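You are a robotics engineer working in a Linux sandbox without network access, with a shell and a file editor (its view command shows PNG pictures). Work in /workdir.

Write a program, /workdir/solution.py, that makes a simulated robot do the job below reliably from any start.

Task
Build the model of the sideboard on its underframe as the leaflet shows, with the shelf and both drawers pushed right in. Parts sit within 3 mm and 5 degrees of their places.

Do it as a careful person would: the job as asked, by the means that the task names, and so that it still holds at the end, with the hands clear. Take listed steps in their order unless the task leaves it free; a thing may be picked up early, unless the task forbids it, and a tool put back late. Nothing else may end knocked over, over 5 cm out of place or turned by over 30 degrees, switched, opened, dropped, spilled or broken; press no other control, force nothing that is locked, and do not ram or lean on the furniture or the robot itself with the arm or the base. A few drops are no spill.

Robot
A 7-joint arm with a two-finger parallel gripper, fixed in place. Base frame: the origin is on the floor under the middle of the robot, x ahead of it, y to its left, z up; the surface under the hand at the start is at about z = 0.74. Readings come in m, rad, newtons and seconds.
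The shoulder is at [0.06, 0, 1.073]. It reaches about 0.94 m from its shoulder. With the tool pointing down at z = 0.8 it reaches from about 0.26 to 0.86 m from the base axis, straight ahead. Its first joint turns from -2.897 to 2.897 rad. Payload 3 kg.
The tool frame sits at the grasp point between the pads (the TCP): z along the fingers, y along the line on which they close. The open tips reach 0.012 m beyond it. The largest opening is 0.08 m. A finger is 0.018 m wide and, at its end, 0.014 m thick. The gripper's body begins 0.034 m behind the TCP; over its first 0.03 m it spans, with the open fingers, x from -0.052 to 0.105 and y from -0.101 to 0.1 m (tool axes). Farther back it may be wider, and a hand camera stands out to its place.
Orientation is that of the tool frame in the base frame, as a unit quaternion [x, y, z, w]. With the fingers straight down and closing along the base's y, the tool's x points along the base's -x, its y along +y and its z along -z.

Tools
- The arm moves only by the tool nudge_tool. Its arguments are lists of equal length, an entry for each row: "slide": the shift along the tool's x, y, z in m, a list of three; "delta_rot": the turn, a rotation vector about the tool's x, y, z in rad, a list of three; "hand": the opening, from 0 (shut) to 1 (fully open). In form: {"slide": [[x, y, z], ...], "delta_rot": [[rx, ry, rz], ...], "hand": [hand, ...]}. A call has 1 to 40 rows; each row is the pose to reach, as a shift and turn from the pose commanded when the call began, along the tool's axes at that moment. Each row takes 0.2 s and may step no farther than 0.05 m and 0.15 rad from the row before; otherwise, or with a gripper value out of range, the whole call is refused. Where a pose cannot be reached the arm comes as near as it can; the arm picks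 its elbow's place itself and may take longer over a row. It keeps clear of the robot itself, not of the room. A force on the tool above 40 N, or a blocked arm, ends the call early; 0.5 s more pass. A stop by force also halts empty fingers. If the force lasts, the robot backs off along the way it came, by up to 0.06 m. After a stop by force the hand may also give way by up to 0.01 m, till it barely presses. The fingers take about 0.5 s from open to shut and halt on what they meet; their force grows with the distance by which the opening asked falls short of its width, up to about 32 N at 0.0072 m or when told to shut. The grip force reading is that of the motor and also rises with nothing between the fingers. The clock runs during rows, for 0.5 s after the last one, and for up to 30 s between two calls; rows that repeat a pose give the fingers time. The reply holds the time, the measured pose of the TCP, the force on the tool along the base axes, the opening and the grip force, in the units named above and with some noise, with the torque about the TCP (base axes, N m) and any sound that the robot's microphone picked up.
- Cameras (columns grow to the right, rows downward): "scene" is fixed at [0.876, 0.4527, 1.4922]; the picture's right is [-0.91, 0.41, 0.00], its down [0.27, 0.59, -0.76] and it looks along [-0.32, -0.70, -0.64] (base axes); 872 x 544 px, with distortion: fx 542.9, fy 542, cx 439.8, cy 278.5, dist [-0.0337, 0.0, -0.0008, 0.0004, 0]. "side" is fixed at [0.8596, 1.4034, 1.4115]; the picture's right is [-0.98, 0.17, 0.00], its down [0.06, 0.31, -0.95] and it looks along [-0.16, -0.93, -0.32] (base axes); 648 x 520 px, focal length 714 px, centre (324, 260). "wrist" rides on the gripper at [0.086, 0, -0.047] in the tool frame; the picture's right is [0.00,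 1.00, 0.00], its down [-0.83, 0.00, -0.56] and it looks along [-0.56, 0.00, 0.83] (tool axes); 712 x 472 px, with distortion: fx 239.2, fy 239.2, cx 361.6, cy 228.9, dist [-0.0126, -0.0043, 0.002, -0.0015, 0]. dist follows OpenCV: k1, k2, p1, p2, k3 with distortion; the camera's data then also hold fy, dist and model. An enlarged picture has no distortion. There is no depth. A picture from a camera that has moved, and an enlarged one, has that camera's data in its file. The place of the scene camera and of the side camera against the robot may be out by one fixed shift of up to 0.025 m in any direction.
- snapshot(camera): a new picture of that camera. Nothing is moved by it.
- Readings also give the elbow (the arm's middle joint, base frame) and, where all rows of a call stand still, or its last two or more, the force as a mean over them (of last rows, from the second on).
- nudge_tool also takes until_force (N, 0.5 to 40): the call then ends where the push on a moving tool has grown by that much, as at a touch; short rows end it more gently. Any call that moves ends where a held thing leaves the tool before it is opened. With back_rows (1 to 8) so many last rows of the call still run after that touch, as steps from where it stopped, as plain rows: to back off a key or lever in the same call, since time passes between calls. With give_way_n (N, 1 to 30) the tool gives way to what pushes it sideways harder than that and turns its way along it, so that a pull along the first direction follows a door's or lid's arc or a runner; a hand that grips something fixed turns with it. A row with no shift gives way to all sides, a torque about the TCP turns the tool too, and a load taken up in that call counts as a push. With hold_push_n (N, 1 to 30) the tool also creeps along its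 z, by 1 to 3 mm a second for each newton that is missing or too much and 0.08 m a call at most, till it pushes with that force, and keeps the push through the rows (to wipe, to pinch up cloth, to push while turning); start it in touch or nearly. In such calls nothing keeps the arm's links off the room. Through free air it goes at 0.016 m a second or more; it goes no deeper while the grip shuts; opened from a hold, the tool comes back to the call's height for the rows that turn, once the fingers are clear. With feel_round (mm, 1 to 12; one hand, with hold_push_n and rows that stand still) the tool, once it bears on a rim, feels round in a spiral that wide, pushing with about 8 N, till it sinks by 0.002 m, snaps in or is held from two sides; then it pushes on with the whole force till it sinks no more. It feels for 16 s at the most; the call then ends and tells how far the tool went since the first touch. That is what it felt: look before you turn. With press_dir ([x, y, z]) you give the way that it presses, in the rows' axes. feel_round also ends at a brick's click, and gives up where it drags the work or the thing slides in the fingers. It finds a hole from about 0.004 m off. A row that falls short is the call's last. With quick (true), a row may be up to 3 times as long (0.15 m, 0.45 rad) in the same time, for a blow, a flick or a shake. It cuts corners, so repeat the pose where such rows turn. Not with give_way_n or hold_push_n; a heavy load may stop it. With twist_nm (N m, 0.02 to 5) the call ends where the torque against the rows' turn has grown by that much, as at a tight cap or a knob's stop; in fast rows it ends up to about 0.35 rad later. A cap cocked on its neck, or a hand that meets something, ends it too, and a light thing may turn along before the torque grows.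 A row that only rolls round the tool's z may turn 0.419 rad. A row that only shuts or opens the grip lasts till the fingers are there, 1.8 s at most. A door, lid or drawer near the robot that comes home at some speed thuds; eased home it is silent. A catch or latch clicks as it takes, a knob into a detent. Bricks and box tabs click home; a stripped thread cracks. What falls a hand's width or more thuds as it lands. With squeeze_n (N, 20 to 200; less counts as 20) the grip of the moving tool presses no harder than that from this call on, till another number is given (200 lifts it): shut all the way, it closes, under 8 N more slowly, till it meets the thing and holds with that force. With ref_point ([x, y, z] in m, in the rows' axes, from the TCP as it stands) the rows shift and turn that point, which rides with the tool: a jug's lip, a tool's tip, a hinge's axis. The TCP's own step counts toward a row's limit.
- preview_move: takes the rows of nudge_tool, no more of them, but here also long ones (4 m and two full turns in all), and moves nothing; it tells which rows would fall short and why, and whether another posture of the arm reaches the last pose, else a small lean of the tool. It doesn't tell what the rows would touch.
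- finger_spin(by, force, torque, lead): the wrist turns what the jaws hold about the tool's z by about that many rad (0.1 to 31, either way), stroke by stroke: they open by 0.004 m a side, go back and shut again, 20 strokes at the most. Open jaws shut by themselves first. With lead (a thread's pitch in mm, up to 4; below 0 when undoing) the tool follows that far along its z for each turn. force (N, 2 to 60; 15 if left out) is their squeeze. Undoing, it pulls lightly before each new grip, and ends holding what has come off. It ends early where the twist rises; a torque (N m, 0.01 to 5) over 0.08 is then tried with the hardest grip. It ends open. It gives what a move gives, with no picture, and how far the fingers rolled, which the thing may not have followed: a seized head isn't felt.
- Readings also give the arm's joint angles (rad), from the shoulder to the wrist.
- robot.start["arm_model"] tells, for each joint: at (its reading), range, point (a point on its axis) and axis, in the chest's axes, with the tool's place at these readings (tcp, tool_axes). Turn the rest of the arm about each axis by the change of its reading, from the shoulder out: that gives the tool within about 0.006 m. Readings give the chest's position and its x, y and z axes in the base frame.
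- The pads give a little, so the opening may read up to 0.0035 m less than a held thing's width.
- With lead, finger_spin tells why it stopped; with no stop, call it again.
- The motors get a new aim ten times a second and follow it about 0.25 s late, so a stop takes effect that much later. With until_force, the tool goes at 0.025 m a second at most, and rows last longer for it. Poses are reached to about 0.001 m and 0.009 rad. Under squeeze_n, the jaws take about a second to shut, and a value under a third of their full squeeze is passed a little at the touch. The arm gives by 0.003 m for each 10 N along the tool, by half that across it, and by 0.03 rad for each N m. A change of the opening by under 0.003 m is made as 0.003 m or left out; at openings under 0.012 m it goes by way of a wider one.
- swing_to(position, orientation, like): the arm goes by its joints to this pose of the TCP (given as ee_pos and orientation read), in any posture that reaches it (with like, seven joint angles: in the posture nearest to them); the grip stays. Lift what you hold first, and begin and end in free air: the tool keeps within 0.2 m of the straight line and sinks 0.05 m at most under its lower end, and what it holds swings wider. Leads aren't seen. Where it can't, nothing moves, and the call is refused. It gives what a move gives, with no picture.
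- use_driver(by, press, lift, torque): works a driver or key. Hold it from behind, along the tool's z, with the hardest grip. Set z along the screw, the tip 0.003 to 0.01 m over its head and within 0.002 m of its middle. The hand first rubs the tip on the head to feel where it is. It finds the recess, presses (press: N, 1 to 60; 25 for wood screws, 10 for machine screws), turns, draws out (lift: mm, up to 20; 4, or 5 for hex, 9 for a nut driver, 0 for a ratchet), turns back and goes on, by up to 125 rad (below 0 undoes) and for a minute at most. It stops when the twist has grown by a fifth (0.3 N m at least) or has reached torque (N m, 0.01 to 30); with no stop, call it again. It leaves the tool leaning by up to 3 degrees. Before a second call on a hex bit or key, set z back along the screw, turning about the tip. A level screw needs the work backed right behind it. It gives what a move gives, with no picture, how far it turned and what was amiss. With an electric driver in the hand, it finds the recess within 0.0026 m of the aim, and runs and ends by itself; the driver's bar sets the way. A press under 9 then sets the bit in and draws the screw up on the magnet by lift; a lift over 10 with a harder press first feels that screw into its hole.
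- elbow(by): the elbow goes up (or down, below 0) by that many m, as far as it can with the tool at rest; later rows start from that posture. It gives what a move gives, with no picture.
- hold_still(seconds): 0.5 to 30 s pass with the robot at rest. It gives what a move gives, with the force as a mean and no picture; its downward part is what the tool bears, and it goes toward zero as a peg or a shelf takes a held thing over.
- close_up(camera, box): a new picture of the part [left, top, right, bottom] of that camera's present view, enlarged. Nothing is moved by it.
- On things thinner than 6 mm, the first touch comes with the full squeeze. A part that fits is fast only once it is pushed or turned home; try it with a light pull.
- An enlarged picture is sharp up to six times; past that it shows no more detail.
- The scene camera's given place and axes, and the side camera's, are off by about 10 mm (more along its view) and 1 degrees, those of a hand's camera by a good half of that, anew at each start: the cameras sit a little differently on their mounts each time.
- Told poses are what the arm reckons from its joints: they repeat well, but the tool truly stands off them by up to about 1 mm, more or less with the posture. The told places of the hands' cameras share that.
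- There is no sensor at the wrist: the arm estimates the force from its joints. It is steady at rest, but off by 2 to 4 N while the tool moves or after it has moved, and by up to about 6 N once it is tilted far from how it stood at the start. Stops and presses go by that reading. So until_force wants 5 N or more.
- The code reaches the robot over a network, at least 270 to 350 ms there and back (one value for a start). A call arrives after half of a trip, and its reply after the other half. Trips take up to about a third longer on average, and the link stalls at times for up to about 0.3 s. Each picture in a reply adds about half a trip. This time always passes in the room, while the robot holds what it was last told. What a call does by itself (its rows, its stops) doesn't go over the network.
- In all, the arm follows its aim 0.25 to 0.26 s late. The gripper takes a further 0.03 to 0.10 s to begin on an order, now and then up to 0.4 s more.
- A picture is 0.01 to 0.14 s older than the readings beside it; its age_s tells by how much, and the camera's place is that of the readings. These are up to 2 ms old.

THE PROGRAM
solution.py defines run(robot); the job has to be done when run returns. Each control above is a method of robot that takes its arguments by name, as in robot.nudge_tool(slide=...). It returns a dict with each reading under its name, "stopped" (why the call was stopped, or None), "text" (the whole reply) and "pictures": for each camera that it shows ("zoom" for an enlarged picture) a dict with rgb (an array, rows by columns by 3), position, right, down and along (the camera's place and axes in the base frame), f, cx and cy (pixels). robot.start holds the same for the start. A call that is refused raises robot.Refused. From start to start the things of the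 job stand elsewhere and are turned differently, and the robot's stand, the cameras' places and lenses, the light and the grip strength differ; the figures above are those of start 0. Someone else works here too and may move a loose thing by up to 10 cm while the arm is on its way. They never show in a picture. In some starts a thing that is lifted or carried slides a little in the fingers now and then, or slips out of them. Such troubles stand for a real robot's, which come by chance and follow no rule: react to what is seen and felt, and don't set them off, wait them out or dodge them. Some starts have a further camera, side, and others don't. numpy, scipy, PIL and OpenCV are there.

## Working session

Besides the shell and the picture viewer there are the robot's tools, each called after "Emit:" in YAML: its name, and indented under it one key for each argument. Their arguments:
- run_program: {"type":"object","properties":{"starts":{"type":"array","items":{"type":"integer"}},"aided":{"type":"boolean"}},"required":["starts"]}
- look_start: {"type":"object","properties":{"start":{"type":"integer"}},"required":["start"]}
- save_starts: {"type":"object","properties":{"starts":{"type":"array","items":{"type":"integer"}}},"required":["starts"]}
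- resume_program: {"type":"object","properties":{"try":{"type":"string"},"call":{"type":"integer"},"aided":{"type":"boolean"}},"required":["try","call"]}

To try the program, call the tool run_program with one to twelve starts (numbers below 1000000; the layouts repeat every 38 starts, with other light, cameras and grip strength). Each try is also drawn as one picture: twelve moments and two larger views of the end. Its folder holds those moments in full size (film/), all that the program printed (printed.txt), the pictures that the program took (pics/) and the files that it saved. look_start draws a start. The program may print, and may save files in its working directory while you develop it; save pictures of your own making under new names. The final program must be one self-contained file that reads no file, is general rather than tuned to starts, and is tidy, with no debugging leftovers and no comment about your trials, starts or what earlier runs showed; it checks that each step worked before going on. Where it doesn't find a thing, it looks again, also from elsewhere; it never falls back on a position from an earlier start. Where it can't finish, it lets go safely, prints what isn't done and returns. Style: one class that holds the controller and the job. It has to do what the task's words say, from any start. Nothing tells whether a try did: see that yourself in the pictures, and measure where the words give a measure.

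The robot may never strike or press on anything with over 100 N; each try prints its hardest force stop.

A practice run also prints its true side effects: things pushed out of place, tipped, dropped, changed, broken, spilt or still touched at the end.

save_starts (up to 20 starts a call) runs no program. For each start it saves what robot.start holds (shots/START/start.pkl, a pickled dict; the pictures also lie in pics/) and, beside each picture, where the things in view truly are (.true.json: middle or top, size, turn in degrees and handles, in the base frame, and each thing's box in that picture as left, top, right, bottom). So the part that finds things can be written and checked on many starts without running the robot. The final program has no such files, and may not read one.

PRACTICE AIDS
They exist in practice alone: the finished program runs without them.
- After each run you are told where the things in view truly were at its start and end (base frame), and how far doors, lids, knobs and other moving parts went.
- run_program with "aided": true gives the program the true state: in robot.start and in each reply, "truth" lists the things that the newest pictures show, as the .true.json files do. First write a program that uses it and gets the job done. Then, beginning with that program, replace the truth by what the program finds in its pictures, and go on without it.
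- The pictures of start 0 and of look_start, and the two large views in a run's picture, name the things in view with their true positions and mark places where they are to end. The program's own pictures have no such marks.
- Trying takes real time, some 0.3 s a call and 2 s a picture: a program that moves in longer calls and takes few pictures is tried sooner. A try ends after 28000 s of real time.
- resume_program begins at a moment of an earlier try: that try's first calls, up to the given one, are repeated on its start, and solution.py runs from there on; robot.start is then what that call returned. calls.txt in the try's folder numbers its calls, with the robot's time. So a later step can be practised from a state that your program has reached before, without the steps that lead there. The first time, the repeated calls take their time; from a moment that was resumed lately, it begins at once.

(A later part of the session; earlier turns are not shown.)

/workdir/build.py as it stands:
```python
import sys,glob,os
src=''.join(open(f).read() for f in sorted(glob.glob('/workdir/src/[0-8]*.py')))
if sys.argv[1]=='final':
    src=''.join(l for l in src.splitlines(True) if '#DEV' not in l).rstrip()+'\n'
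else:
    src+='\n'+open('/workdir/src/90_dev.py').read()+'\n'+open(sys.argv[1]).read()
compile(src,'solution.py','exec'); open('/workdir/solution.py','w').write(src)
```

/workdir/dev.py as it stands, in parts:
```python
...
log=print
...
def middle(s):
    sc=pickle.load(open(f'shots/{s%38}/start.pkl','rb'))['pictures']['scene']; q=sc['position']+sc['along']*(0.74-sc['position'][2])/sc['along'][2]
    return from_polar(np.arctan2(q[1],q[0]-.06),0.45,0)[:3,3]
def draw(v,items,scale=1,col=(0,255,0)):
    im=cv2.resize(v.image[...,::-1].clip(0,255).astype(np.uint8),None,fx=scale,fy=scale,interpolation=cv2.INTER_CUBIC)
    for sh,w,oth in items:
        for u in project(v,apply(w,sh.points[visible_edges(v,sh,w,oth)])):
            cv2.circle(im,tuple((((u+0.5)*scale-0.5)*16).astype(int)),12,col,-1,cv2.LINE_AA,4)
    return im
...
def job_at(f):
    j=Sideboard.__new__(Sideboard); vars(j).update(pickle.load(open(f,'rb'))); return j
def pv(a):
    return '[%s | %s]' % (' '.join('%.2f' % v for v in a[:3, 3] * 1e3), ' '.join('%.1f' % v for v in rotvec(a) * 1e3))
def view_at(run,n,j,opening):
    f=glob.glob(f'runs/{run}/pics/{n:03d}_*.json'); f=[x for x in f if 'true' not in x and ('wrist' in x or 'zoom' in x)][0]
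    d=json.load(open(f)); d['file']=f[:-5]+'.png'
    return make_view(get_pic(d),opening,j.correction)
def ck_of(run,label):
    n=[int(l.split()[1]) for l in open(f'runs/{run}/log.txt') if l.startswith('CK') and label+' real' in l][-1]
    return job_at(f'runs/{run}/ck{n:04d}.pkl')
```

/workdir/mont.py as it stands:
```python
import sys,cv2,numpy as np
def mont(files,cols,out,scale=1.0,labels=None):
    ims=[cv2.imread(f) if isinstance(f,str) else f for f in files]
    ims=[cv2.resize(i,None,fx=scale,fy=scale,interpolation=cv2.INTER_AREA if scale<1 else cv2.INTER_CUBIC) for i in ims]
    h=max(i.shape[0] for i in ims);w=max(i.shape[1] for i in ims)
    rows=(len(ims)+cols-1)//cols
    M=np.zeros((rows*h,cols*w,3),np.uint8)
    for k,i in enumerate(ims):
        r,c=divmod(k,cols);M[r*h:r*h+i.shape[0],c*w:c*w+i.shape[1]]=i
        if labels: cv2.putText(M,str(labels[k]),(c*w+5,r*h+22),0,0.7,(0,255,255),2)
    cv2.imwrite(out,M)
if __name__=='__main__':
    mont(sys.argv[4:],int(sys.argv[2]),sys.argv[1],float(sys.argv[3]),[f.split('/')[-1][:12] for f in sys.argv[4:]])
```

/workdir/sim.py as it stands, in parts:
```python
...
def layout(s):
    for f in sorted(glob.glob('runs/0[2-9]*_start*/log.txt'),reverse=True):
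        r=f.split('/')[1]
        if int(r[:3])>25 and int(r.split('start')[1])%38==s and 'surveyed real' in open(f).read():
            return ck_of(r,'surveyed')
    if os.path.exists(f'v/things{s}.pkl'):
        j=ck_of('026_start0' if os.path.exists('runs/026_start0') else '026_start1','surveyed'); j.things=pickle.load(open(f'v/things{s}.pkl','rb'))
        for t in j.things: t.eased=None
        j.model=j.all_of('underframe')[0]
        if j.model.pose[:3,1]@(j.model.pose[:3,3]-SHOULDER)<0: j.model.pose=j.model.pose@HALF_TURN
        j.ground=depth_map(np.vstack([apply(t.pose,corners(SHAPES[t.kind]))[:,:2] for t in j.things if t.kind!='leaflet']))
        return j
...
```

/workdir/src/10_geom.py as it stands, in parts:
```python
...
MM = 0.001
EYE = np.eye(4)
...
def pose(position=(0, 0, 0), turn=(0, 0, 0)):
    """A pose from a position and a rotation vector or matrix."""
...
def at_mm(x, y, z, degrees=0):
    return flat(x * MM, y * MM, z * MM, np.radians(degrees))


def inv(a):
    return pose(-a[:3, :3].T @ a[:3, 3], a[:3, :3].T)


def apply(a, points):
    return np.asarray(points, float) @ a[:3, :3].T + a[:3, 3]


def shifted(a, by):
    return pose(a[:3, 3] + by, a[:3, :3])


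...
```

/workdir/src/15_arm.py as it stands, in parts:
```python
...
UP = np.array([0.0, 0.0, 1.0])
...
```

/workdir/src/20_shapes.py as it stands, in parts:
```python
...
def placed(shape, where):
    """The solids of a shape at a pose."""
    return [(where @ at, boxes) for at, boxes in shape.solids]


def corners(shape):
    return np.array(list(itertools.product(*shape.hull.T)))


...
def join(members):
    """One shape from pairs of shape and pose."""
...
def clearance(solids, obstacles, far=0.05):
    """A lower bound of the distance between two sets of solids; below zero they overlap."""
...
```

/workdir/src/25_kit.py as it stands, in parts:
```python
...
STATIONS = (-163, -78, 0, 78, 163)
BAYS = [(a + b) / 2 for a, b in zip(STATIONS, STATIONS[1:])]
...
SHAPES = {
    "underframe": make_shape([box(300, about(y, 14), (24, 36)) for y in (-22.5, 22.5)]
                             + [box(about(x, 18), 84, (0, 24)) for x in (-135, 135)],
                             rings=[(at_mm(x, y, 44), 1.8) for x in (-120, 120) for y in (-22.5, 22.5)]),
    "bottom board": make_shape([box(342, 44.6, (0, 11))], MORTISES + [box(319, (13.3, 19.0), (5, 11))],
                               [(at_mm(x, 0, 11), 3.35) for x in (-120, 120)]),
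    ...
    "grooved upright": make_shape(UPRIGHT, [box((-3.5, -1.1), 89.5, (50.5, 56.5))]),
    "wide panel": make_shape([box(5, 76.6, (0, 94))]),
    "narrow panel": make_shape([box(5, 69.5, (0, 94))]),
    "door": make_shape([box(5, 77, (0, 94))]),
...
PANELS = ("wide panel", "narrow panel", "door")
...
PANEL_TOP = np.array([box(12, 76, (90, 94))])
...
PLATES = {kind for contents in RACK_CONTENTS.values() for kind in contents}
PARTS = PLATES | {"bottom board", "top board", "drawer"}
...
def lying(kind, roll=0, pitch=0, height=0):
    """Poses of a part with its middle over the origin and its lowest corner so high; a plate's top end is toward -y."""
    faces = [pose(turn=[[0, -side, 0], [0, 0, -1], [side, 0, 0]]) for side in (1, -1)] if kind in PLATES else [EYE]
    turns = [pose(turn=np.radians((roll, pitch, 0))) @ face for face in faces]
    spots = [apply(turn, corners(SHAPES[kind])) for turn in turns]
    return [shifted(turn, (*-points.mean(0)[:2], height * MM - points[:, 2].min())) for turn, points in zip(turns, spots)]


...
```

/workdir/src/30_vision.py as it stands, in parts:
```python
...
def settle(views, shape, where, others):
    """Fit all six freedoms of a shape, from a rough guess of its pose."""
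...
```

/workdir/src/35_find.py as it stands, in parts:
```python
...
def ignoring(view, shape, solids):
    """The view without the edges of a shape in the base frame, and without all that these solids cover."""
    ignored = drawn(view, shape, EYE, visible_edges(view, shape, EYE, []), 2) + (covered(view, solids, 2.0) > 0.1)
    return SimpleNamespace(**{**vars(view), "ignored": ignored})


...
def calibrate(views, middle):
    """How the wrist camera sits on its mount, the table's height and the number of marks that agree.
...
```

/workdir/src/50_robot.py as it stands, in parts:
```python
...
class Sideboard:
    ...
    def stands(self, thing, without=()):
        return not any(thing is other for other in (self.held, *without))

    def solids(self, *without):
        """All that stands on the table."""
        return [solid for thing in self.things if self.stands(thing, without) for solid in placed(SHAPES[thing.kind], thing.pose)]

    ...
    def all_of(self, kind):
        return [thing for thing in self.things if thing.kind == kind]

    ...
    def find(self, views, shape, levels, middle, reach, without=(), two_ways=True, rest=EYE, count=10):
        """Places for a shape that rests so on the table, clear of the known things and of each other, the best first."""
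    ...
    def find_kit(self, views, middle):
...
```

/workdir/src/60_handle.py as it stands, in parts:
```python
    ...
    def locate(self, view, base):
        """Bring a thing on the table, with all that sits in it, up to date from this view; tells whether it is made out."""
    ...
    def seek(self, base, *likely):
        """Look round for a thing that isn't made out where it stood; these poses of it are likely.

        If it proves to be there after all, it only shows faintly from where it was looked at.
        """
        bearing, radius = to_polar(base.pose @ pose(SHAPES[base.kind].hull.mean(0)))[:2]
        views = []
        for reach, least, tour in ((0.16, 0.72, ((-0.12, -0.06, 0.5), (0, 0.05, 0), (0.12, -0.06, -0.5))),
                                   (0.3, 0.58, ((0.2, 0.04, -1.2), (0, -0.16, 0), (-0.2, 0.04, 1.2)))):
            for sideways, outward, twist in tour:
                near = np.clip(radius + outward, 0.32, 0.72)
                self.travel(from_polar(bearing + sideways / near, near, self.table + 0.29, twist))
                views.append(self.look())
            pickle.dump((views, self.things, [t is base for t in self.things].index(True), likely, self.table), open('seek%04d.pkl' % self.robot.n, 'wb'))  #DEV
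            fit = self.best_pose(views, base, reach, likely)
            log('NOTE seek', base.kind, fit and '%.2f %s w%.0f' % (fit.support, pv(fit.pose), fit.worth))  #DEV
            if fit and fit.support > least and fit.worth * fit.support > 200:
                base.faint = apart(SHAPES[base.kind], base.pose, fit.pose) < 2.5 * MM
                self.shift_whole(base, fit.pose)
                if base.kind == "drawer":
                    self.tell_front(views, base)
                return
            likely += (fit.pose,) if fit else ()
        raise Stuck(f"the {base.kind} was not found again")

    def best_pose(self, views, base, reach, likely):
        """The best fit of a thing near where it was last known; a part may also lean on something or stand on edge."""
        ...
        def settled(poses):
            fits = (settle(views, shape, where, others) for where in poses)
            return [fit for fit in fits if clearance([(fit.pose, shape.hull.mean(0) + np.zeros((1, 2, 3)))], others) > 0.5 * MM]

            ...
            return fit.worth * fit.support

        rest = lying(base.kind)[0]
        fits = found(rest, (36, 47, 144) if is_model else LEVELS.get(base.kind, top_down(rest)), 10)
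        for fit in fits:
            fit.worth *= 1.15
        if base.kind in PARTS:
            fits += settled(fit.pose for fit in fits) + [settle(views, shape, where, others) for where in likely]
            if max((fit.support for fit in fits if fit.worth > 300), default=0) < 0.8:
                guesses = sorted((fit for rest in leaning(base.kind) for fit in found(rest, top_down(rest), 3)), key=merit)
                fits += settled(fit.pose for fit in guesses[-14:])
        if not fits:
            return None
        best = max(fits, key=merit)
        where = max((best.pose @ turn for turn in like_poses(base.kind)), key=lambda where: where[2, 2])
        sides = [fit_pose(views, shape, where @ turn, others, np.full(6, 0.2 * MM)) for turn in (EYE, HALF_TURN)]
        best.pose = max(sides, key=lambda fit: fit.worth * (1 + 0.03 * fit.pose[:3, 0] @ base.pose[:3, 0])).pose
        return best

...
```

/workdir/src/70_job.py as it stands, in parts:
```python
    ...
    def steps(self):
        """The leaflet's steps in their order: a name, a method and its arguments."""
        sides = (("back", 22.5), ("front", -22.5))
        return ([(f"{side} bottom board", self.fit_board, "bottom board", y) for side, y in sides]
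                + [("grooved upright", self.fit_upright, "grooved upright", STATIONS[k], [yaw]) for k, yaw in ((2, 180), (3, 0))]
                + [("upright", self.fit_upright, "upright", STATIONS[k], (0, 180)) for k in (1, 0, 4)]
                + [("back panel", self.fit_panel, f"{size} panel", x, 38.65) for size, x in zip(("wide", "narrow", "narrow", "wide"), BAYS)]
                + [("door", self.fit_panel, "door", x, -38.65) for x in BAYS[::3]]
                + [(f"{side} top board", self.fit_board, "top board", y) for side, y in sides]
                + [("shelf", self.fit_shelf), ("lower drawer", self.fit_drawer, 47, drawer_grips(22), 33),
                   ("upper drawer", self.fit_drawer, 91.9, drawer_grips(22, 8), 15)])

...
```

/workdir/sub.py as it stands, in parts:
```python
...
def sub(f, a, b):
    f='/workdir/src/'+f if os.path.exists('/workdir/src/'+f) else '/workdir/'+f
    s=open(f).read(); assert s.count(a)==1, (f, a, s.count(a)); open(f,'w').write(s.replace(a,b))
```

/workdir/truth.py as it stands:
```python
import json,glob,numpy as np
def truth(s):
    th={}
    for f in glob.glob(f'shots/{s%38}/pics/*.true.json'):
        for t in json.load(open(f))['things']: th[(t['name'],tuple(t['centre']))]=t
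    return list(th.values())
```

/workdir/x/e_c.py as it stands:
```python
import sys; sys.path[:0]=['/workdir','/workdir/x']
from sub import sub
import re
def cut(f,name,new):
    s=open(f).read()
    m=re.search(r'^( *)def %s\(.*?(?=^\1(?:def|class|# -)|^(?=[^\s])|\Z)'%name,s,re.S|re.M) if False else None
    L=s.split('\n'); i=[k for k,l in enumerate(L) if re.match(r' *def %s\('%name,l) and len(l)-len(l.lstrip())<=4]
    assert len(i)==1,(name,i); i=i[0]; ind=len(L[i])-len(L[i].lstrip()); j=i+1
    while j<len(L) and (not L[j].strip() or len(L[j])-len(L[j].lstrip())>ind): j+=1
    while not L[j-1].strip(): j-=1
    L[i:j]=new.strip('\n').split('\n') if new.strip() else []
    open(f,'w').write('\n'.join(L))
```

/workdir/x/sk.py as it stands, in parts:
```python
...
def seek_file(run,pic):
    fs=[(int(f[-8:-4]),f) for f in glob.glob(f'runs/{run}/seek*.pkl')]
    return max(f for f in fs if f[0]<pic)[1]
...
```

```bash
cd /workdir && grep -n "correction" src/*.py | cut -c1-220; grep -n "def survey" -A42 src/50_robot.py; grep -n "def settle" -A16 src/*.py | cut -d- -f3-; grep -n "def find" -A32 src/50_robot.py; ls runs/048_start102/pics | grep png | head -24 | tr '\n' ' '
```

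```text
src/35_find.py:1:def make_view(picture, opening, correction):
src/35_find.py:7:                           told=told, pose=told @ correction, tool=tool, hand=[(tool, hand_boxes(opening)[:7])],
src/50_robot.py:31:        self.correction = EYE
src/50_robot.py:215:            view.pose = self.tool() @ CAMERA_MOUNT @ self.correction
src/50_robot.py:226:        view = make_view(next(iter(reply["pictures"].values())), self.reply["gripper_width"], self.correction)
src/50_robot.py:287:            self.correction, self.table, marks = calibrate(views, middle)
271:    def survey(self):
272-        """Look over the table, learn how the camera sits, and find the kit."""
273-        scene = self.robot.start["pictures"]["scene"]
274-        spot = scene["position"] + scene["along"] * (self.table - scene["position"][2]) / scene["along"][2]
275-        bearing = np.arctan2(*(spot - SHOULDER)[1::-1])
276-        middle = from_polar(bearing, 0.45, self.table)[:3, 3]
277-        side = 1 if to_polar(self.aim)[0] > bearing else -1
278-        self.line(shifted(self.aim, UP * (1.1 - self.aim[2, 3])), 0.04, 0)
279-        tours = ([(0.65 * side, 0.38, 1.08), (0.55 * side, 0.54, 1.1, 0.9 * side), (0.1 * side, 0.52, 1.08, 1.7), (0, 0.42, 1.1, 3.0, 0, -0.3),
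280-                  (0, 0.36, 1.04), (-0.1 * side, 0.52, 1.08, -1.5), (-0.55 * side, 0.54, 1.1, -0.9 * side), (-0.65 * side, 0.38, 1.08)],
281-                 [(-side, 0.5, 1.06, 0.8), (-0.3 * side, 0.45, 1.03, 0.5), (0.3 * side, 0.45, 1.03, -0.5), (side, 0.5, 1.06, -0.8)])
282-        views = []
283-        for tour in tours:
284-            for turn, *rest in tour:
285-                self.travel(from_polar(bearing + turn, *rest))
286-                views.append(self.look())
287-            self.correction, self.table, marks = calibrate(views, middle)
288-            if marks > 60 and self.find_kit(views, middle):
289-                return
290-        raise Stuck("the kit was not found on the table")
291-
292-    def find_kit(self, views, middle):
293-        self.things = []
294-        for kind, number, least in (("bottom board", 2, 0.7), ("top board", 2, 0.7), ("underframe", 1, 0.65), ("upright rack", 1, 0.55),
295-                                    ("panel rack", 1, 0.55), ("drawer", 2, 0.62), ("leaflet", 1, 0.6)):
296-            contents = RACK_CONTENTS.get(kind, [])
297-            shape = join([(SHAPES[kind], EYE)] + [(SHAPES[name], in_slot(k)) for k, name in enumerate(contents)])
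298-            fits = self.find(views, shape, LEVELS[kind], middle, 0.65, two_ways=kind not in ("upright rack", "leaflet"))[:number]
299-            if len(fits) < number or fits[-1].support < least:
300-                return False
301-            for fit in fits:
302-                if kind == "underframe" and fit.pose[:3, 1] @ (fit.pose[:3, 3] - SHOULDER) < 0:
303-                    fit.pose = fit.pose @ HALF_TURN
304-                base = self.add(kind, fit.pose)
305-                if kind == "drawer":
306-                    self.tell_front(views, base)
307-                for k, name in enumerate(contents):
308-                    self.add(name, fit.pose @ in_slot(k), base, in_slot(k))
309-        self.model = self.all_of("underframe")[0]
310-        feet = np.vstack([apply(thing.pose, corners(SHAPES[thing.kind]))[:, :2] for thing in self.things if thing.kind != "leaflet"])
311-        self.ground = depth_map(feet)
312-        return True
313-
src/30_vision.py:167:def settle(views, shape, where, others):
    """Fit all six freedoms of a shape, from a rough guess of its pose."""
    middle = pose(shape.points.mean(0))
    shape, where = join([(shape, inv(middle))]), where @ middle
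    ranges = np.r_[1, 1, 1, 1 / np.array([norm(np.delete(shape.points, k, 1)).max() for k in range(3)])]
    for way in (9 * MM, 5 * MM, 3 * MM):
        for freedoms in ((0, 0, 1, 1, 1, 0), (1, 1, 0, 0, 0, 1)):
            where = search_pose(views, shape, where, others, way * ranges * freedoms, 5)
    for _ in range(2):
        fit = fit_pose(views, shape, where, others, 2 * MM * ranges)
        where = fit.pose
    fit.pose = where @ inv(middle)
    return fit


src/60_handle.py:72:        def settled(poses):
            fits = (settle(views, shape, where, others) for where in poses)
            return [fit for fit in fits if clearance([(fit.pose, shape.hull.mean(0) + np.zeros((1, 2, 3)))], others) > 0.5 * MM]

        def top_down(rest):
            heights = apply(rest, corners(shape))[:, 2] / MM
            return np.arange(heights.max(), heights.min() + (3 if np.ptp(heights) < 60 else -4), -8)

        def merit(fit):
            return fit.worth * fit.support

        rest = lying(base.kind)[0]
        fits = found(rest, (36, 47, 144) if is_model else LEVELS.get(base.kind, top_down(rest)), 10)
        for fit in fits:
            fit.worth *= 1.15
        if base.kind in PARTS:
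            fits += settled(fit.pose for fit in fits) + [settle(views, shape, where, others) for where in likely]
253:    def find(self, views, shape, levels, middle, reach, without=(), two_ways=True, rest=EYE, count=10):
254-        """Places for a shape that rests so on the table, clear of the known things and of each other, the best first."""
255-        others, resting = self.solids(*without), join([(shape, rest)])
256-        taken, fits, seen = others + [ROBOT_COLUMN], [], []
257-
258-        def is_free(where):
259-            return clearance([(where @ rest, shape.hull[None])], taken) > -8 * MM
260-
261-        for guess in filter(is_free, likely_poses(views, resting, self.table, levels, middle, reach, np.pi * (2 - two_ways), count)):
262-            guess = search_pose(views, resting, guess, others, (5 * MM, 5 * MM, 0, 0, 0, 0.04), 4)
263-            fits += [fit_pose(views, resting, guess @ turn, others, LYING) for turn in (EYE, HALF_TURN)[:1 + two_ways]]
264-        for fit in sorted(fits, key=lambda fit: -fit.support):
265-            if fit.count > 40 and is_free(fit.pose):
266-                fit.pose = fit.pose @ rest
267-                seen.append(fit)
268-                taken.append((fit.pose, shape.hull[None]))
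269-        return seen
270-
271-    def survey(self):
272-        """Look over the table, learn how the camera sits, and find the kit."""
273-        scene = self.robot.start["pictures"]["scene"]
274-        spot = scene["position"] + scene["along"] * (self.table - scene["position"][2]) / scene["along"][2]
275-        bearing = np.arctan2(*(spot - SHOULDER)[1::-1])
276-        middle = from_polar(bearing, 0.45, self.table)[:3, 3]
277-        side = 1 if to_polar(self.aim)[0] > bearing else -1
278-        self.line(shifted(self.aim, UP * (1.1 - self.aim[2, 3])), 0.04, 0)
279-        tours = ([(0.65 * side, 0.38, 1.08), (0.55 * side, 0.54, 1.1, 0.9 * side), (0.1 * side, 0.52, 1.08, 1.7), (0, 0.42, 1.1, 3.0, 0, -0.3),
280-                  (0, 0.36, 1.04), (-0.1 * side, 0.52, 1.08, -1.5), (-0.55 * side, 0.54, 1.1, -0.9 * side), (-0.65 * side, 0.38, 1.08)],
281-                 [(-side, 0.5, 1.06, 0.8), (-0.3 * side, 0.45, 1.03, 0.5), (0.3 * side, 0.45, 1.03, -0.5), (side, 0.5, 1.06, -0.8)])
282-        views = []
283-        for tour in tours:
284-            for turn, *rest in tour:
285-                self.travel(from_polar(bearing + turn, *rest))
--
292:    def find_kit(self, views, middle):
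293-        self.things = []
294-        for kind, number, least in (("bottom board", 2, 0.7), ("top board", 2, 0.7), ("underframe", 1, 0.65), ("upright rack", 1, 0.55),
295-                                    ("panel rack", 1, 0.55), ("drawer", 2, 0.62), ("leaflet", 1, 0.6)):
296-            contents = RACK_CONTENTS.get(kind, [])
297-            shape = join([(SHAPES[kind], EYE)] + [(SHAPES[name], in_slot(k)) for k, name in enumerate(contents)])
298-            fits = self.find(views, shape, LEVELS[kind], middle, 0.65, two_ways=kind not in ("upright rack", "leaflet"))[:number]
299-            if len(fits) < number or fits[-1].support < least:
300-                return False
301-            for fit in fits:
302-                if kind == "underframe" and fit.pose[:3, 1] @ (fit.pose[:3, 3] - SHOULDER) < 0:
303-                    fit.pose = fit.pose @ HALF_TURN
304-                base = self.add(kind, fit.pose)
305-                if kind == "drawer":
306-                    self.tell_front(views, base)
307-                for k, name in enumerate(contents):
308-                    self.add(name, fit.pose @ in_slot(k), base, in_slot(k))
309-        self.model = self.all_of("underframe")[0]
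310-        feet = np.vstack([apply(thing.pose, corners(SHAPES[thing.kind]))[:, :2] for thing in self.things if thing.kind != "leaflet"])
311-        self.ground = depth_map(feet)
312-        return True
313-
314-    def tell_front(self, views, drawer):
315-        """Turn what is known of a drawer so that its dark wall is its front."""
316-        rims = np.array([[(x, y, 39) for x in range(-24, 25, 4)] for y in (-37.5, 37.5)]) * MM
317-        front, back = brightness(views, apply(drawer.pose, rims), self.solids(drawer))
318-        log('     front %.2f' % (front / back))  #DEV
319-        if front > back:
320-            drawer.pose = drawer.pose @ HALF_TURN
321-
000_scene.png 000_side.png 000_wrist.png 004_wrist.png 006_wrist.png 009_wrist.png 011_wrist.png 016_wrist.png 019_wrist.png 021_wrist.png 024_wrist.png 027_wrist.png 033_wrist.png 037_wrist.png 044_wrist.png 048_wrist.png 051_wrist.png 057_wrist.png 061_wrist.png 073_wrist.png 076_wrist.png 079_zoom.png 085_wrist.png 088_wrist.png 
```

```bash
cd /workdir && cat > x/re102.py <<'E'
exec(open('dev.py').read())
run='048_start102'
j=ck_of('044_start64','surveyed')
j.correction=EYE
vs=[view_at(run,n,j,0.08) for n in (4,6,9,11,16,19,21,24)]
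mid=middle(102)
j.table=0.74
j.correction,j.table,marks=calibrate(vs,mid)
print('marks',marks,j.table,j.find_kit(vs,mid),flush=True)
m=j.model
def put(part,seat): part.base,part.seat,part.pose=m,seat,m.pose@seat
for p,s in zip(j.all_of('bottom board'),(at_mm(0,22.5,36,0),at_mm(0,-22.5,36,180))): put(p,s)
for p,(k,y) in zip(j.all_of('grooved upright'),((2,180),(3,0))): put(p,at_mm(STATIONS[k],0,36.5,y))
for p,k in zip(j.all_of('upright'),(1,0,4)): put(p,at_mm(STATIONS[k],0,36.5,0))
put(j.all_of('wide panel')[0],at_mm(BAYS[0],38.65,41,90))
part=j.all_of('narrow panel')[0]; part.base=None
for t in j.things:
    if t.base is None: print(t.kind,pv(t.pose))
pickle.dump(vars(j),open('x/re102.pkl','wb'))
v=view_at(run,214,j,0.016); print(j.locate(v,m))
for n in (214,230):
    v=view_at(run,n,j,0.08)
    cv2.imwrite(f'/tmp/d{n}.png',draw(v,[(SHAPES[t.kind],t.pose,[]) for t in j.things if t.kind=='top board' or t.base is m],1))
pickle.dump(vars(j),open('x/re102.pkl','wb'))
E
time python3 x/re102.py && cat > x/re102b.py <<'E'
exec(open('dev.py').read())
run='048_start102'
j=job_at('x/re102.pkl'); part=j.all_of('narrow panel')[0]
which=sys.argv[1]
part.pose=pose((0.5,0.2,0.76))
def show(tag,fit): print(which,tag,'sup %.2f worth %.0f n %d'%(fit.support,fit.worth,fit.count),pv(fit.pose),'mid',apply(fit.pose,SHAPES[part.kind].hull.mean(0))*1e3,flush=True)
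v1=[view_at(run,n,j,0.016) for n in (214,216,218)]
f=j.best_pose(v1,part,0.16,()); show('first',f); part.pose=f.pose
ns={'a':(230,233,235),'b':(230,233,235,237,240,242),'c':(230,233,235),'d':(230,233,235,237,240,242)}[which]
v2=[view_at(run,n,j,0.08) for n in ns]
f2=j.best_pose(v2,part,0.16 if len(ns)==3 else 0.3,(part.pose,) if which in 'cd' else ()); show('second',f2)
cv2.imwrite(f'/tmp/e{which}.png',np.hstack([draw(v,[(SHAPES[part.kind],f2.pose,[])],1) for v in v2[:2]]))
E
for w in a b c d; do OMP_NUM_THREADS=1 timeout 100 python3 x/re102b.py $w & done; wait; nproc
```

```text
     front 0.65
     front 0.57
marks 343 0.7400107166176397 True
top board [448.29 65.63 740.34 | 0.4 -0.9 -804.3]
top board [160.74 358.26 739.77 | 0.2 -1.9 -762.3]
underframe [439.68 384.10 739.81 | 0.3 -1.9 -911.6]
upright rack [217.55 724.54 739.14 | 0.3 -1.1 620.1]
panel rack [755.65 124.77 740.11 | -3.4 -0.9 941.5]
narrow panel [765.93 138.94 748.10 | -3.4 -0.9 941.5]
drawer [624.52 224.23 740.27 | -0.2 -2.3 -841.7]
drawer [253.85 567.95 739.59 | -0.4 0.2 -1251.6]
leaflet [473.57 490.22 740.04 | 4.4 -3.1 -902.9]
     locate underframe sup 0.74 n1818 d [0.20 0.96 -0.64 | -2.8 0.8 0.0]
True
b first sup 0.90 worth 584 n 325 [521.74 169.68 740.97 | -415.4 -584.2 -1213.0] mid [512.51 197.43 777.76]
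a first sup 0.90 worth 584 n 325 [521.74 169.68 740.97 | -415.4 -584.2 -1213.0] mid [512.51 197.43 777.76]
d first sup 0.90 worth 584 n 325 [521.74 169.68 740.97 | -415.4 -584.2 -1213.0] mid [512.51 197.43 777.76]
c first sup 0.90 worth 584 n 325 [521.74 169.68 740.97 | -415.4 -584.2 -1213.0] mid [512.51 197.43 777.76]
a second sup 0.63 worth 278 n 220 [402.38 88.30 830.15 | -969.8 1728.7 -1918.8] mid [435.54  54.99 830.38]
c second sup 0.63 worth 278 n 220 [402.38 88.30 830.15 | -969.8 1728.7 -1918.8] mid [435.54  54.99 830.38]
b second sup 0.92 worth 280 n 234 [426.79 397.34 754.57 | -395.4 -1585.8 -1027.2] mid [397.58 434.13 756.03]
d second sup 0.92 worth 280 n 234 [426.79 397.34 754.57 | -395.4 -1585.8 -1027.2] mid [397.58 434.13 756.03]
2
real	0m30.967s
user	0m38.093s
sys	0m1.412s
```

```bash
cd /workdir && cat > x/re102c.py <<'E'
exec(open('dev.py').read())
run='048_start102'
j=job_at('x/re102.pkl'); part=j.all_of('narrow panel')[0]; shape=SHAPES[part.kind]
old=pose(np.array([521.74,169.68,740.97])*MM,np.array([-415.4,-584.2,-1213.0])*MM); part.pose=old
def show(tag,fit): print(tag,'sup %.2f worth %.0f n %d'%(fit.support,fit.worth,fit.count),pv(fit.pose),'mid',apply(fit.pose,shape.hull.mean(0))*1e3,flush=True)
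views=[view_at(run,n,j,0.08) for n in (230,233,235)]
others=j.solids(part)
known=join([(SHAPES[t.kind],t.pose) for t in j.things if j.stands(t,[part])])
mis=j.solids(part,*(t for t in j.things if t.kind!='leaflet'))+[(t.pose,PANEL_TOP) for t in j.things if t.kind in PANELS and t.base and t is not part]
vi=[ignoring(v,known,mis) for v in views]
t0=time.time()
if sys.argv[1]=='a':
    mid=apply(old,shape.hull.mean(0)); R=old.copy(); R[:2,3]-=mid[:2]; R[2,3]-=j.table
    fits=[]
    for tilt in (0,15,30,45,60,75,90):
      for ax in ((-tilt,0),(0,tilt)):
        rest=lying(part.kind,*ax,0)[0]
        h=apply(rest,corners(shape))[:,2]/MM; lv=np.arange(h.max(),h.min()+(3 if np.ptp(h)<60 else -4),-8)
        fs=j.find(vi,shape,lv,mid,0.06,[part],False,rest,3)[:2]
        for f in fs: show('guess %s'%(ax,),f)
        fits+=fs
    print(time.time()-t0)
    for f in sorted(fits,key=lambda f:-f.worth*f.support)[:8]: show('settled',settle(vi,shape,f.pose,others))
else:
    mid=apply(old,shape.hull.mean(0)); c=pose(shape.hull.mean(0)); rng=np.random.default_rng(0); fits=[]
    for k in range(40):
        w=shifted(old@c@pose(turn=rng.normal(0,0.2,3))@inv(c),rng.normal(0,0.012,3)*(1,1,0))
        w=shifted(w,UP*(j.table-apply(w,corners(shape))[:,2].min()))
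        fits.append(settle(vi,shape,w,others))
    for f in sorted(fits,key=lambda f:-f.worth*f.support)[:5]: show('jitter',f)
    f=max(fits,key=lambda f:f.worth*f.support)
    cv2.imwrite('/tmp/eb.png',np.hstack([draw(v,[(shape,f.pose,others)],1) for v in views[:2]]))
print(time.time()-t0)
E
for w in a b; do OMP_NUM_THREADS=1 timeout 70 python3 x/re102c.py $w > /tmp/o$w.txt 2>&1 & done; wait; cat /tmp/oa.txt /tmp/ob.txt
```

```text
guess (0, 0) sup 0.44 worth 91 n 229 [499.43 208.59 742.58 | -1301.3 -1147.0 -1301.2] mid [505.33 255.22 742.58]
guess (0, 0) sup 0.37 worth -15 n 357 [559.66 173.54 742.52 | 49.5 -1570.5 49.6] mid [512.75 170.57 742.5 ]
guess (0, 0) sup 0.44 worth 91 n 229 [499.43 208.59 742.58 | -1301.3 -1147.0 -1301.2] mid [505.33 255.22 742.58]
guess (0, 0) sup 0.37 worth -15 n 357 [559.66 173.54 742.52 | 49.5 -1570.5 49.6] mid [512.75 170.57 742.5 ]
guess (-15, 0) sup 0.33 worth 3 n 358 [465.78 167.56 742.43 | -1857.8 -103.6 -2420.9] mid [510.89 172.61 754.59]
guess (0, 15) sup 0.32 worth -80 n 385 [496.20 205.37 751.17 | 1332.8 -1003.6 1028.2] mid [497.06 158.37 751.19]
guess (-30, 0) sup 0.26 worth -132 n 378 [490.90 202.66 742.07 | 827.9 -808.3 1434.3] mid [491.89 161.96 765.56]
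guess (0, 30) sup 0.27 worth -24 n 242 [601.29 156.20 759.71 | -239.1 -1652.8 -1033.3] mid [568.91 190.27 759.7 ]
guess (-45, 0) sup 0.26 worth -11 n 341 [501.68 231.17 741.75 | 524.4 -662.4 1265.8] mid [494.06 198.81 774.98]
guess (0, 45) sup 0.33 worth 33 n 256 [598.14 152.67 766.31 | -61.8 -1722.7 -1262.0] mid [567.38 188.2  766.31]
guess (-60, 0) sup 0.23 worth -71 n 379 [495.10 206.48 741.18 | 378.1 -428.1 1413.1] mid [492.22 183.16 781.89]
guess (0, 60) sup 0.27 worth -33 n 380 [463.35 189.58 771.45 | 1584.5 909.0 1579.3] mid [510.34 189.31 771.45]
guess (-75, 0) sup 0.30 worth -20 n 300 [476.33 206.20 740.59 | -188.1 -214.5 -1434.7] mid [474.77 218.24 786.  ]
guess (0, 75) sup 0.43 worth 114 n 287 [557.34 225.82 773.78 | 1066.0 -1261.0 -942.5] mid [510.55 221.36 773.82]
guess (0, 75) sup 0.40 worth 80 n 317 [534.35 224.24 774.06 | 1084.3 -1238.4 -913.2] mid [487.76 218.07 774.11]
guess (-90, 0) sup 0.42 worth 118 n 349 [496.06 208.81 740.15 | 0.9 -2.0 -1462.3] mid [495.97 208.84 787.15]
guess (0, 90) sup 0.40 worth 86 n 323 [555.68 213.92 775.04 | 1250.2 -1145.5 -1143.7] mid [508.86 209.81 774.97]
2.6551849842071533
settled sup 0.48 worth 144 n 350 [497.87 208.91 741.45 | 34.1 -27.6 -1462.0] mid [496.02 208.61 788.41]
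settled sup 0.63 worth 312 n 278 [555.77 225.77 796.90 | 1125.9 -1219.3 -987.4] mid [509.05 220.65 796.95]
settled sup 0.46 worth 103 n 240 [498.69 208.13 744.63 | -1323.6 -1000.3 -1208.0] mid [504.49 254.72 746.69]
settled sup 0.46 worth 103 n 240 [498.69 208.13 744.63 | -1323.6 -1000.3 -1208.0] mid [504.49 254.72 746.69]
settled sup 0.58 worth 207 n 304 [556.10 222.96 776.44 | 1106.7 -1210.5 -971.3] mid [509.43 217.41 777.19]
settled sup 0.46 worth 202 n 304 [534.81 224.36 769.58 | 997.2 -1179.1 -918.0] mid [488.43 218.22 774.08]
settled sup 0.37 worth 37 n 235 [597.93 160.56 753.41 | 38.9 -1491.5 -1328.8] mid [565.14 192.73 763.34]
settled sup 0.34 worth 13 n 384 [459.54 166.69 742.64 | 1790.8 303.7 2461.8] mid [504.12 171.93 756.56]
3.3469655513763428
jitter sup 0.79 worth 464 n 269 [498.17 209.02 740.18 | -129.4 -147.7 -1455.2] mid [497.15 217.35 786.43]
jitter sup 0.47 worth 307 n 308 [511.40 210.05 743.14 | -2.7 -264.3 -1478.8] mid [503.23 217.72 788.78]
jitter sup 0.45 worth 220 n 342 [493.42 177.77 749.23 | -466.7 -356.6 -1368.8] mid [494.64 201.95 789.52]
jitter sup 0.42 worth 201 n 350 [512.02 181.01 750.04 | -254.2 -526.3 -1476.6] mid [503.56 203.26 790.56]
jitter sup 0.42 worth 144 n 285 [505.18 182.39 738.94 | -705.8 -225.1 -857.2] mid [509.49 212.98 774.36]
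3.5764520168304443
```

```bash
cd /workdir && grep -n "^def clearance" -A12 src/*.py | cut -d- -f3- && python3 - <<'E'
import sys
sys.path[:0]=['/workdir','/workdir/x']
from e_c import sub
sub('60_handle.py','''            return [fit for fit in fits if clearance([(fit.pose, shape.hull.mean(0) + np.zeros((1, 2, 3)))], others) > 0.5 * MM]
''','''            return [fit for fit in fits if clearance([(fit.pose, shape.hull.mean(0) + np.zeros((1, 2, 3)))], others) > 0.5 * MM
                    and (height(fit.pose) < 0.012 or clearance(placed(shape, fit.pose), others, 0.02) < 0.012)]

        def height(where):
            return apply(where, corners(shape))[:, 2].min() - self.table

        def scattered(where):
            pivot, level = pose(shape.hull.mean(0)), height(where) * (height(where) > 0.012)
            poses = [shifted(where @ pivot @ pose(turn=0.2 * turn) @ inv(pivot), 0.012 * way)
                     for way, turn in np.random.default_rng(0).normal(size=(60, 2, 3))]
            return [shifted(near, UP * (level - height(near))) for near in poses]

        def in_doubt():
            return all(fit.support < 0.8 for fit in fits if fit.worth > 300)
''')
sub('60_handle.py','''            if max((fit.support for fit in fits if fit.worth > 300), default=0) < 0.8:
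''','''            if in_doubt():
''')
sub('60_handle.py','''                fits += settled(fit.pose for fit in guesses[-14:])
''','''                fits += settled(fit.pose for fit in guesses[-14:])
            for where in [base.pose] + [fit.pose for fit in sorted(fits, key=merit)[:-3:-1]]:
                fits += settled(scattered(where)) if in_doubt() else []
''')
E
(time OMP_NUM_THREADS=1 timeout 100 python3 x/re102b.py a) 2>&1 | grep -v '^$' &
cat > x/reseek.py <<'E'
exec(open('dev.py').read())
import re,os
fs=sorted(glob.glob('runs/04[4-7]_start*/seek*.pkl'))
print(len(fs)); t00=time.time()
for f in fs[int(sys.argv[1])::int(sys.argv[2])]:
    views,things,k,likely,table=pickle.load(open(f,'rb')); base=things[k]
    if base.kind not in PARTS: continue
    j=ck_of(f.split('/')[1],'surveyed'); j.things=things; j.table=table; j.model=j.all_of('underframe')[0]; j.held=None
    lines=[l for l in open(os.path.dirname(f)+'/log.txt') if 'NOTE seek' in l]
    idx=sorted(glob.glob(os.path.dirname(f)+'/seek*.pkl')).index(f)
    t0=time.time(); fit=j.best_pose(views,base,0.16 if len(views)==3 else 0.3,likely)
    print(f[5:],'%.0fs'%(time.time()-t0),'\n   new',fit and '%.2f %s w%.0f'%(fit.support,pv(fit.pose),fit.worth),'\n   old',lines[idx].split('seek')[1].strip() if idx<len(lines) else None,flush=True)
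    if time.time()-t00>60: break
E
OMP_NUM_THREADS=1 timeout 100 python3 x/reseek.py 0 3; wait
```

```text
src/20_shapes.py:125:def clearance(solids, obstacles, far=0.05):
    """A lower bound of the distance between two sets of solids; below zero they overlap."""
    def unpack(group):
        return (np.vstack([apply(at, boxes.mean(1)) for at, boxes in group]),
                np.vstack([np.repeat(at[None, :3, :3], len(boxes), 0) for at, boxes in group]).transpose(0, 2, 1),
                np.vstack([(boxes[:, 1] - boxes[:, 0]) / 2 for _, boxes in group]))
    (middle_a, axes_a, half_a), (middle_b, axes_b, half_b) = unpack(solids), unpack(obstacles)
    outside = np.abs(np.einsum("abk,bjk->abj", middle_a[:, None] - middle_b, axes_b)) - half_b
    a, b = np.nonzero(norm(np.maximum(outside, 0)) - norm(half_a)[:, None] < far)
    crossed = np.cross(axes_a[a, :, None], axes_b[b, None]).reshape(-1, 9, 3)
    crossed = np.where(norm(crossed)[..., None] > 1e-3, crossed, UP)
    ways = np.hstack([axes_a[a], axes_b[b], crossed / norm(crossed)[..., None]])
    gaps = np.abs(np.einsum("nwk,nk->nw", ways, middle_a[a] - middle_b[b]))
a first sup 0.90 worth 584 n 325 [521.74 169.68 740.97 | -415.4 -584.2 -1213.0] mid [512.51 197.43 777.76]
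a second sup 0.62 worth 323 n 286 [555.89 225.23 797.77 | 1123.2 -1224.2 -992.2] mid [509.13 220.41 797.79]
real	0m41.219s
user	0m40.615s
sys	0m0.135s
100
044_start64/seek0142.pkl 43s 
   new 0.81 [128.60 583.71 784.45 | 1520.7 436.3 444.5] w790 
   old upright 0.80 [128.53 583.76 784.82 | 1525.7 438.4 444.2] w786
044_start64/seek0423.pkl 2s 
   new 0.89 [434.89 137.65 739.64 | 0.5 -0.3 -808.4] w2724 
   old top board 0.89 [434.89 137.65 739.64 | 0.5 -0.3 -808.4] w2724
044_start65/seek0176.pkl 1s 
   new 0.86 [243.16 431.45 743.11 | -1830.7 -641.5 -1831.9] w889 
   old upright 0.86 [243.16 431.45 743.11 | -1830.7 -641.5 -1831.9] w889
044_start65/seek0364.pkl 25s 
   new 0.52 [670.31 513.03 739.47 | 760.7 -1420.2 832.5] w127 
   old wide panel 0.52 [621.21 432.59 742.42 | -1593.2 -904.9 -1593.3] w156
```

```bash
cd /workdir && python3 - <<'E'
import sys
sys.path[:0]=['/workdir','/workdir/x']
from e_c import sub
sub('60_handle.py','''        def scattered(where):
            pivot, level = pose(shape.hull.mean(0)), height(where) * (height(where) > 0.012)
            poses = [shifted(where @ pivot @ pose(turn=0.2 * turn) @ inv(pivot), 0.012 * way)
                     for way, turn in np.random.default_rng(0).normal(size=(60, 2, 3))]
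            return [shifted(near, UP * (level - height(near))) for near in poses]
''','''        def tipped(where):
            points = apply(where, corners(shape))
            foot = pose(points[points[:, 2] < points[:, 2].min() + 0.015].mean(0))
            axis = min(where[:3, 1], where[:3, 2], key=lambda axis: abs(axis[2]))
            return [foot @ pose(turn=axis * angle) @ inv(foot) @ where for angle in (-0.3, -0.2, -0.1, 0.1, 0.2, 0.3)]
''')
sub('60_handle.py','''            for where in [base.pose] + [fit.pose for fit in sorted(fits, key=merit)[:-3:-1]]:
                fits += settled(scattered(where)) if in_doubt() else []
''','''                if in_doubt() and base.kind in PLATES:
                    fits += settled(where for fit in guesses[-14:] for where in tipped(fit.pose))
''')
E
for w in a b; do (time OMP_NUM_THREADS=1 timeout 100 python3 x/re102b.py $w) 2>&1 | grep -v '^$\|user\|sys' & done; wait
```

```text
a first sup 0.90 worth 584 n 325 [521.74 169.68 740.97 | -415.4 -584.2 -1213.0] mid [512.51 197.43 777.76]
a second sup 0.80 worth 509 n 307 [498.23 208.76 740.01 | -130.1 -150.9 -1458.8] mid [497.15 217.2  786.24]
real	0m29.617s
b first sup 0.90 worth 584 n 325 [521.74 169.68 740.97 | -415.4 -584.2 -1213.0] mid [512.51 197.43 777.76]
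b second sup 0.69 worth 448 n 373 [324.75 178.83 733.55 | 1764.4 -626.4 1690.0] mid [357.94 145.55 733.57]
real	0m57.691s
```

```bash
cd /workdir && python3 - <<'E'
import sys
sys.path[:0]=['/workdir','/workdir/x']
from e_c import sub
sub('60_handle.py','''            fits = (settle(views, shape, where, others) for where in poses)
            return [fit for fit in fits if clearance([(fit.pose, shape.hull.mean(0) + np.zeros((1, 2, 3)))], others) > 0.5 * MM
                    and (height(fit.pose) < 0.012 or clearance(placed(shape, fit.pose), others, 0.02) < 0.012)]

        def height(where):
            return apply(where, corners(shape))[:, 2].min() - self.table
''','''            return [fit for fit in (settle(views, shape, where, others) for where in poses) if can_rest(fit.pose)]

        def can_rest(where):
            height = apply(where, corners(shape))[:, 2].min() - self.table
            return (height > -8 * MM and (height < 0.012 or clearance(placed(shape, where), others, 0.02) < 0.012)
                    and clearance([(where, shape.hull.mean(0) + np.zeros((1, 2, 3)))], others) > 0.5 * MM)
''')
E
sed -i 's/t00>60/t00>45/' x/reseek.py
OMP_NUM_THREADS=1 timeout 75 python3 x/reseek.py 1 5 > /tmp/r1.txt 2>&1 & OMP_NUM_THREADS=1 timeout 75 python3 x/reseek.py 53 3 > /tmp/r2.txt 2>&1; wait; cat /tmp/r1.txt /tmp/r2.txt; python3 build.py final; grep -n "def best_pose" -A52 solution.py; grep -c -E "log\(|pickle|#DEV" solution.py
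```

```text
100
044_start64/seek0376.pkl 1s 
   new 0.86 [425.27 106.12 740.03 | -0.4 0.3 -95.0] w2248 
   old top board 0.86 [425.27 106.12 740.03 | -0.4 0.3 -95.0] w2248
044_start65/seek0176.pkl 1s 
   new 0.86 [243.16 431.45 743.11 | -1830.7 -641.5 -1831.9] w889 
   old upright 0.86 [243.16 431.45 743.11 | -1830.7 -641.5 -1831.9] w889
044_start68/seek0207.pkl 1s 
   new 0.91 [434.96 274.41 742.75 | 1920.1 524.2 -1921.5] w859 
   old wide panel 0.91 [434.96 274.41 742.75 | 1920.1 524.2 -1921.5] w859
044_start70/seek0138.pkl 1s 
   new 0.89 [681.72 413.74 747.99 | -0.4 -0.9 -27.3] w626 
   old upright 0.89 [681.72 413.74 747.99 | -0.4 -0.9 -27.3] w626
044_start70/seek0550.pkl 1s 
   new 0.97 [538.92 293.69 742.96 | -1718.7 775.0 1719.0] w749 
   old shelf 0.97 [538.92 293.69 742.96 | -1718.7 775.0 1719.0] w749
Traceback (most recent call last):
  File "/workdir/x/reseek.py", line 8, in <module>
    j=ck_of(f.split('/')[1],'surveyed'); j.things=things; j.table=table; j.model=j.all_of('underframe')[0]; j.held=None
  File "<string>", line 35, in ck_of
IndexError: list index out of range
100
046_start111/seek0664.pkl 54s 
   new 0.90 [570.80 -234.26 742.31 | 1134.8 -615.2 1877.7] w683 
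   old wide panel 0.69 [620.44 -313.19 742.84 | -1604.5 893.9 1604.6] w513
1282:    def best_pose(self, views, base, reach, likely):
1283-        """The best fit of a thing near where it was last known; a part may also lean on something or stand on edge."""
1284-        shape, without, is_model = self.whole(base), [base, *self.members(base)], base is self.model
1285-        others, middle = self.solids(*without), apply(base.pose, shape.hull.mean(0))
1286-        known = join([(SHAPES[thing.kind], thing.pose) for thing in self.things if self.stands(thing, without)])
1287-        misleading = self.solids(base, *(thing for thing in self.things if thing.kind != "leaflet"))
1288-        if base.kind in PLATES:
1289-            misleading += [(thing.pose, PANEL_TOP) for thing in self.things if thing.kind in PANELS and thing.base and thing is not base]
1290-        views = [ignoring(view, known, misleading) for view in views]
1291-
1292-        def found(rest, levels, count):
1293-            return self.find(views, shape, levels, middle, reach, self.things if is_model else without, is_model, rest, count)[:2]
1294-
1295-        def settled(poses):
1296-            return [fit for fit in (settle(views, shape, where, others) for where in poses) if can_rest(fit.pose)]
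1297-
1298-        def can_rest(where):
1299-            height = apply(where, corners(shape))[:, 2].min() - self.table
1300-            return (height > -8 * MM and (height < 0.012 or clearance(placed(shape, where), others, 0.02) < 0.012)
1301-                    and clearance([(where, shape.hull.mean(0) + np.zeros((1, 2, 3)))], others) > 0.5 * MM)
1302-
1303-        def tipped(where):
1304-            points = apply(where, corners(shape))
1305-            foot = pose(points[points[:, 2] < points[:, 2].min() + 0.015].mean(0))
1306-            axis = min(where[:3, 1], where[:3, 2], key=lambda axis: abs(axis[2]))
1307-            return [foot @ pose(turn=axis * angle) @ inv(foot) @ where for angle in (-0.3, -0.2, -0.1, 0.1, 0.2, 0.3)]
1308-
1309-        def in_doubt():
1310-            return all(fit.support < 0.8 for fit in fits if fit.worth > 300)
1311-
1312-        def top_down(rest):
1313-            heights = apply(rest, corners(shape))[:, 2] / MM
1314-            return np.arange(heights.max(), heights.min() + (3 if np.ptp(heights) < 60 else -4), -8)
1315-
1316-        def merit(fit):
1317-            return fit.worth * fit.support
1318-
1319-        rest = lying(base.kind)[0]
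1320-        fits = found(rest, (36, 47, 144) if is_model else LEVELS.get(base.kind, top_down(rest)), 10)
1321-        for fit in fits:
1322-            fit.worth *= 1.15
1323-        if base.kind in PARTS:
1324-            fits += settled(fit.pose for fit in fits) + [settle(views, shape, where, others) for where in likely]
1325-            if in_doubt():
1326-                guesses = sorted((fit for rest in leaning(base.kind) for fit in found(rest, top_down(rest), 3)), key=merit)
1327-                fits += settled(fit.pose for fit in guesses[-14:])
1328-                if in_doubt() and base.kind in PLATES:
1329-                    fits += settled(where for fit in guesses[-14:] for where in tipped(fit.pose))
1330-        if not fits:
1331-            return None
1332-        best = max(fits, key=merit)
1333-        where = max((best.pose @ turn for turn in like_poses(base.kind)), key=lambda where: where[2, 2])
1334-        sides = [fit_pose(views, shape, where @ turn, others, np.full(6, 0.2 * MM)) for turn in (EYE, HALF_TURN)]
2
```

```bash
cd /workdir && cp solution.py old/final_049.py && cp -r src old/src_049 && python3 -c "import solution" && rm -rf __pycache__
```

```text
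(no output)
```

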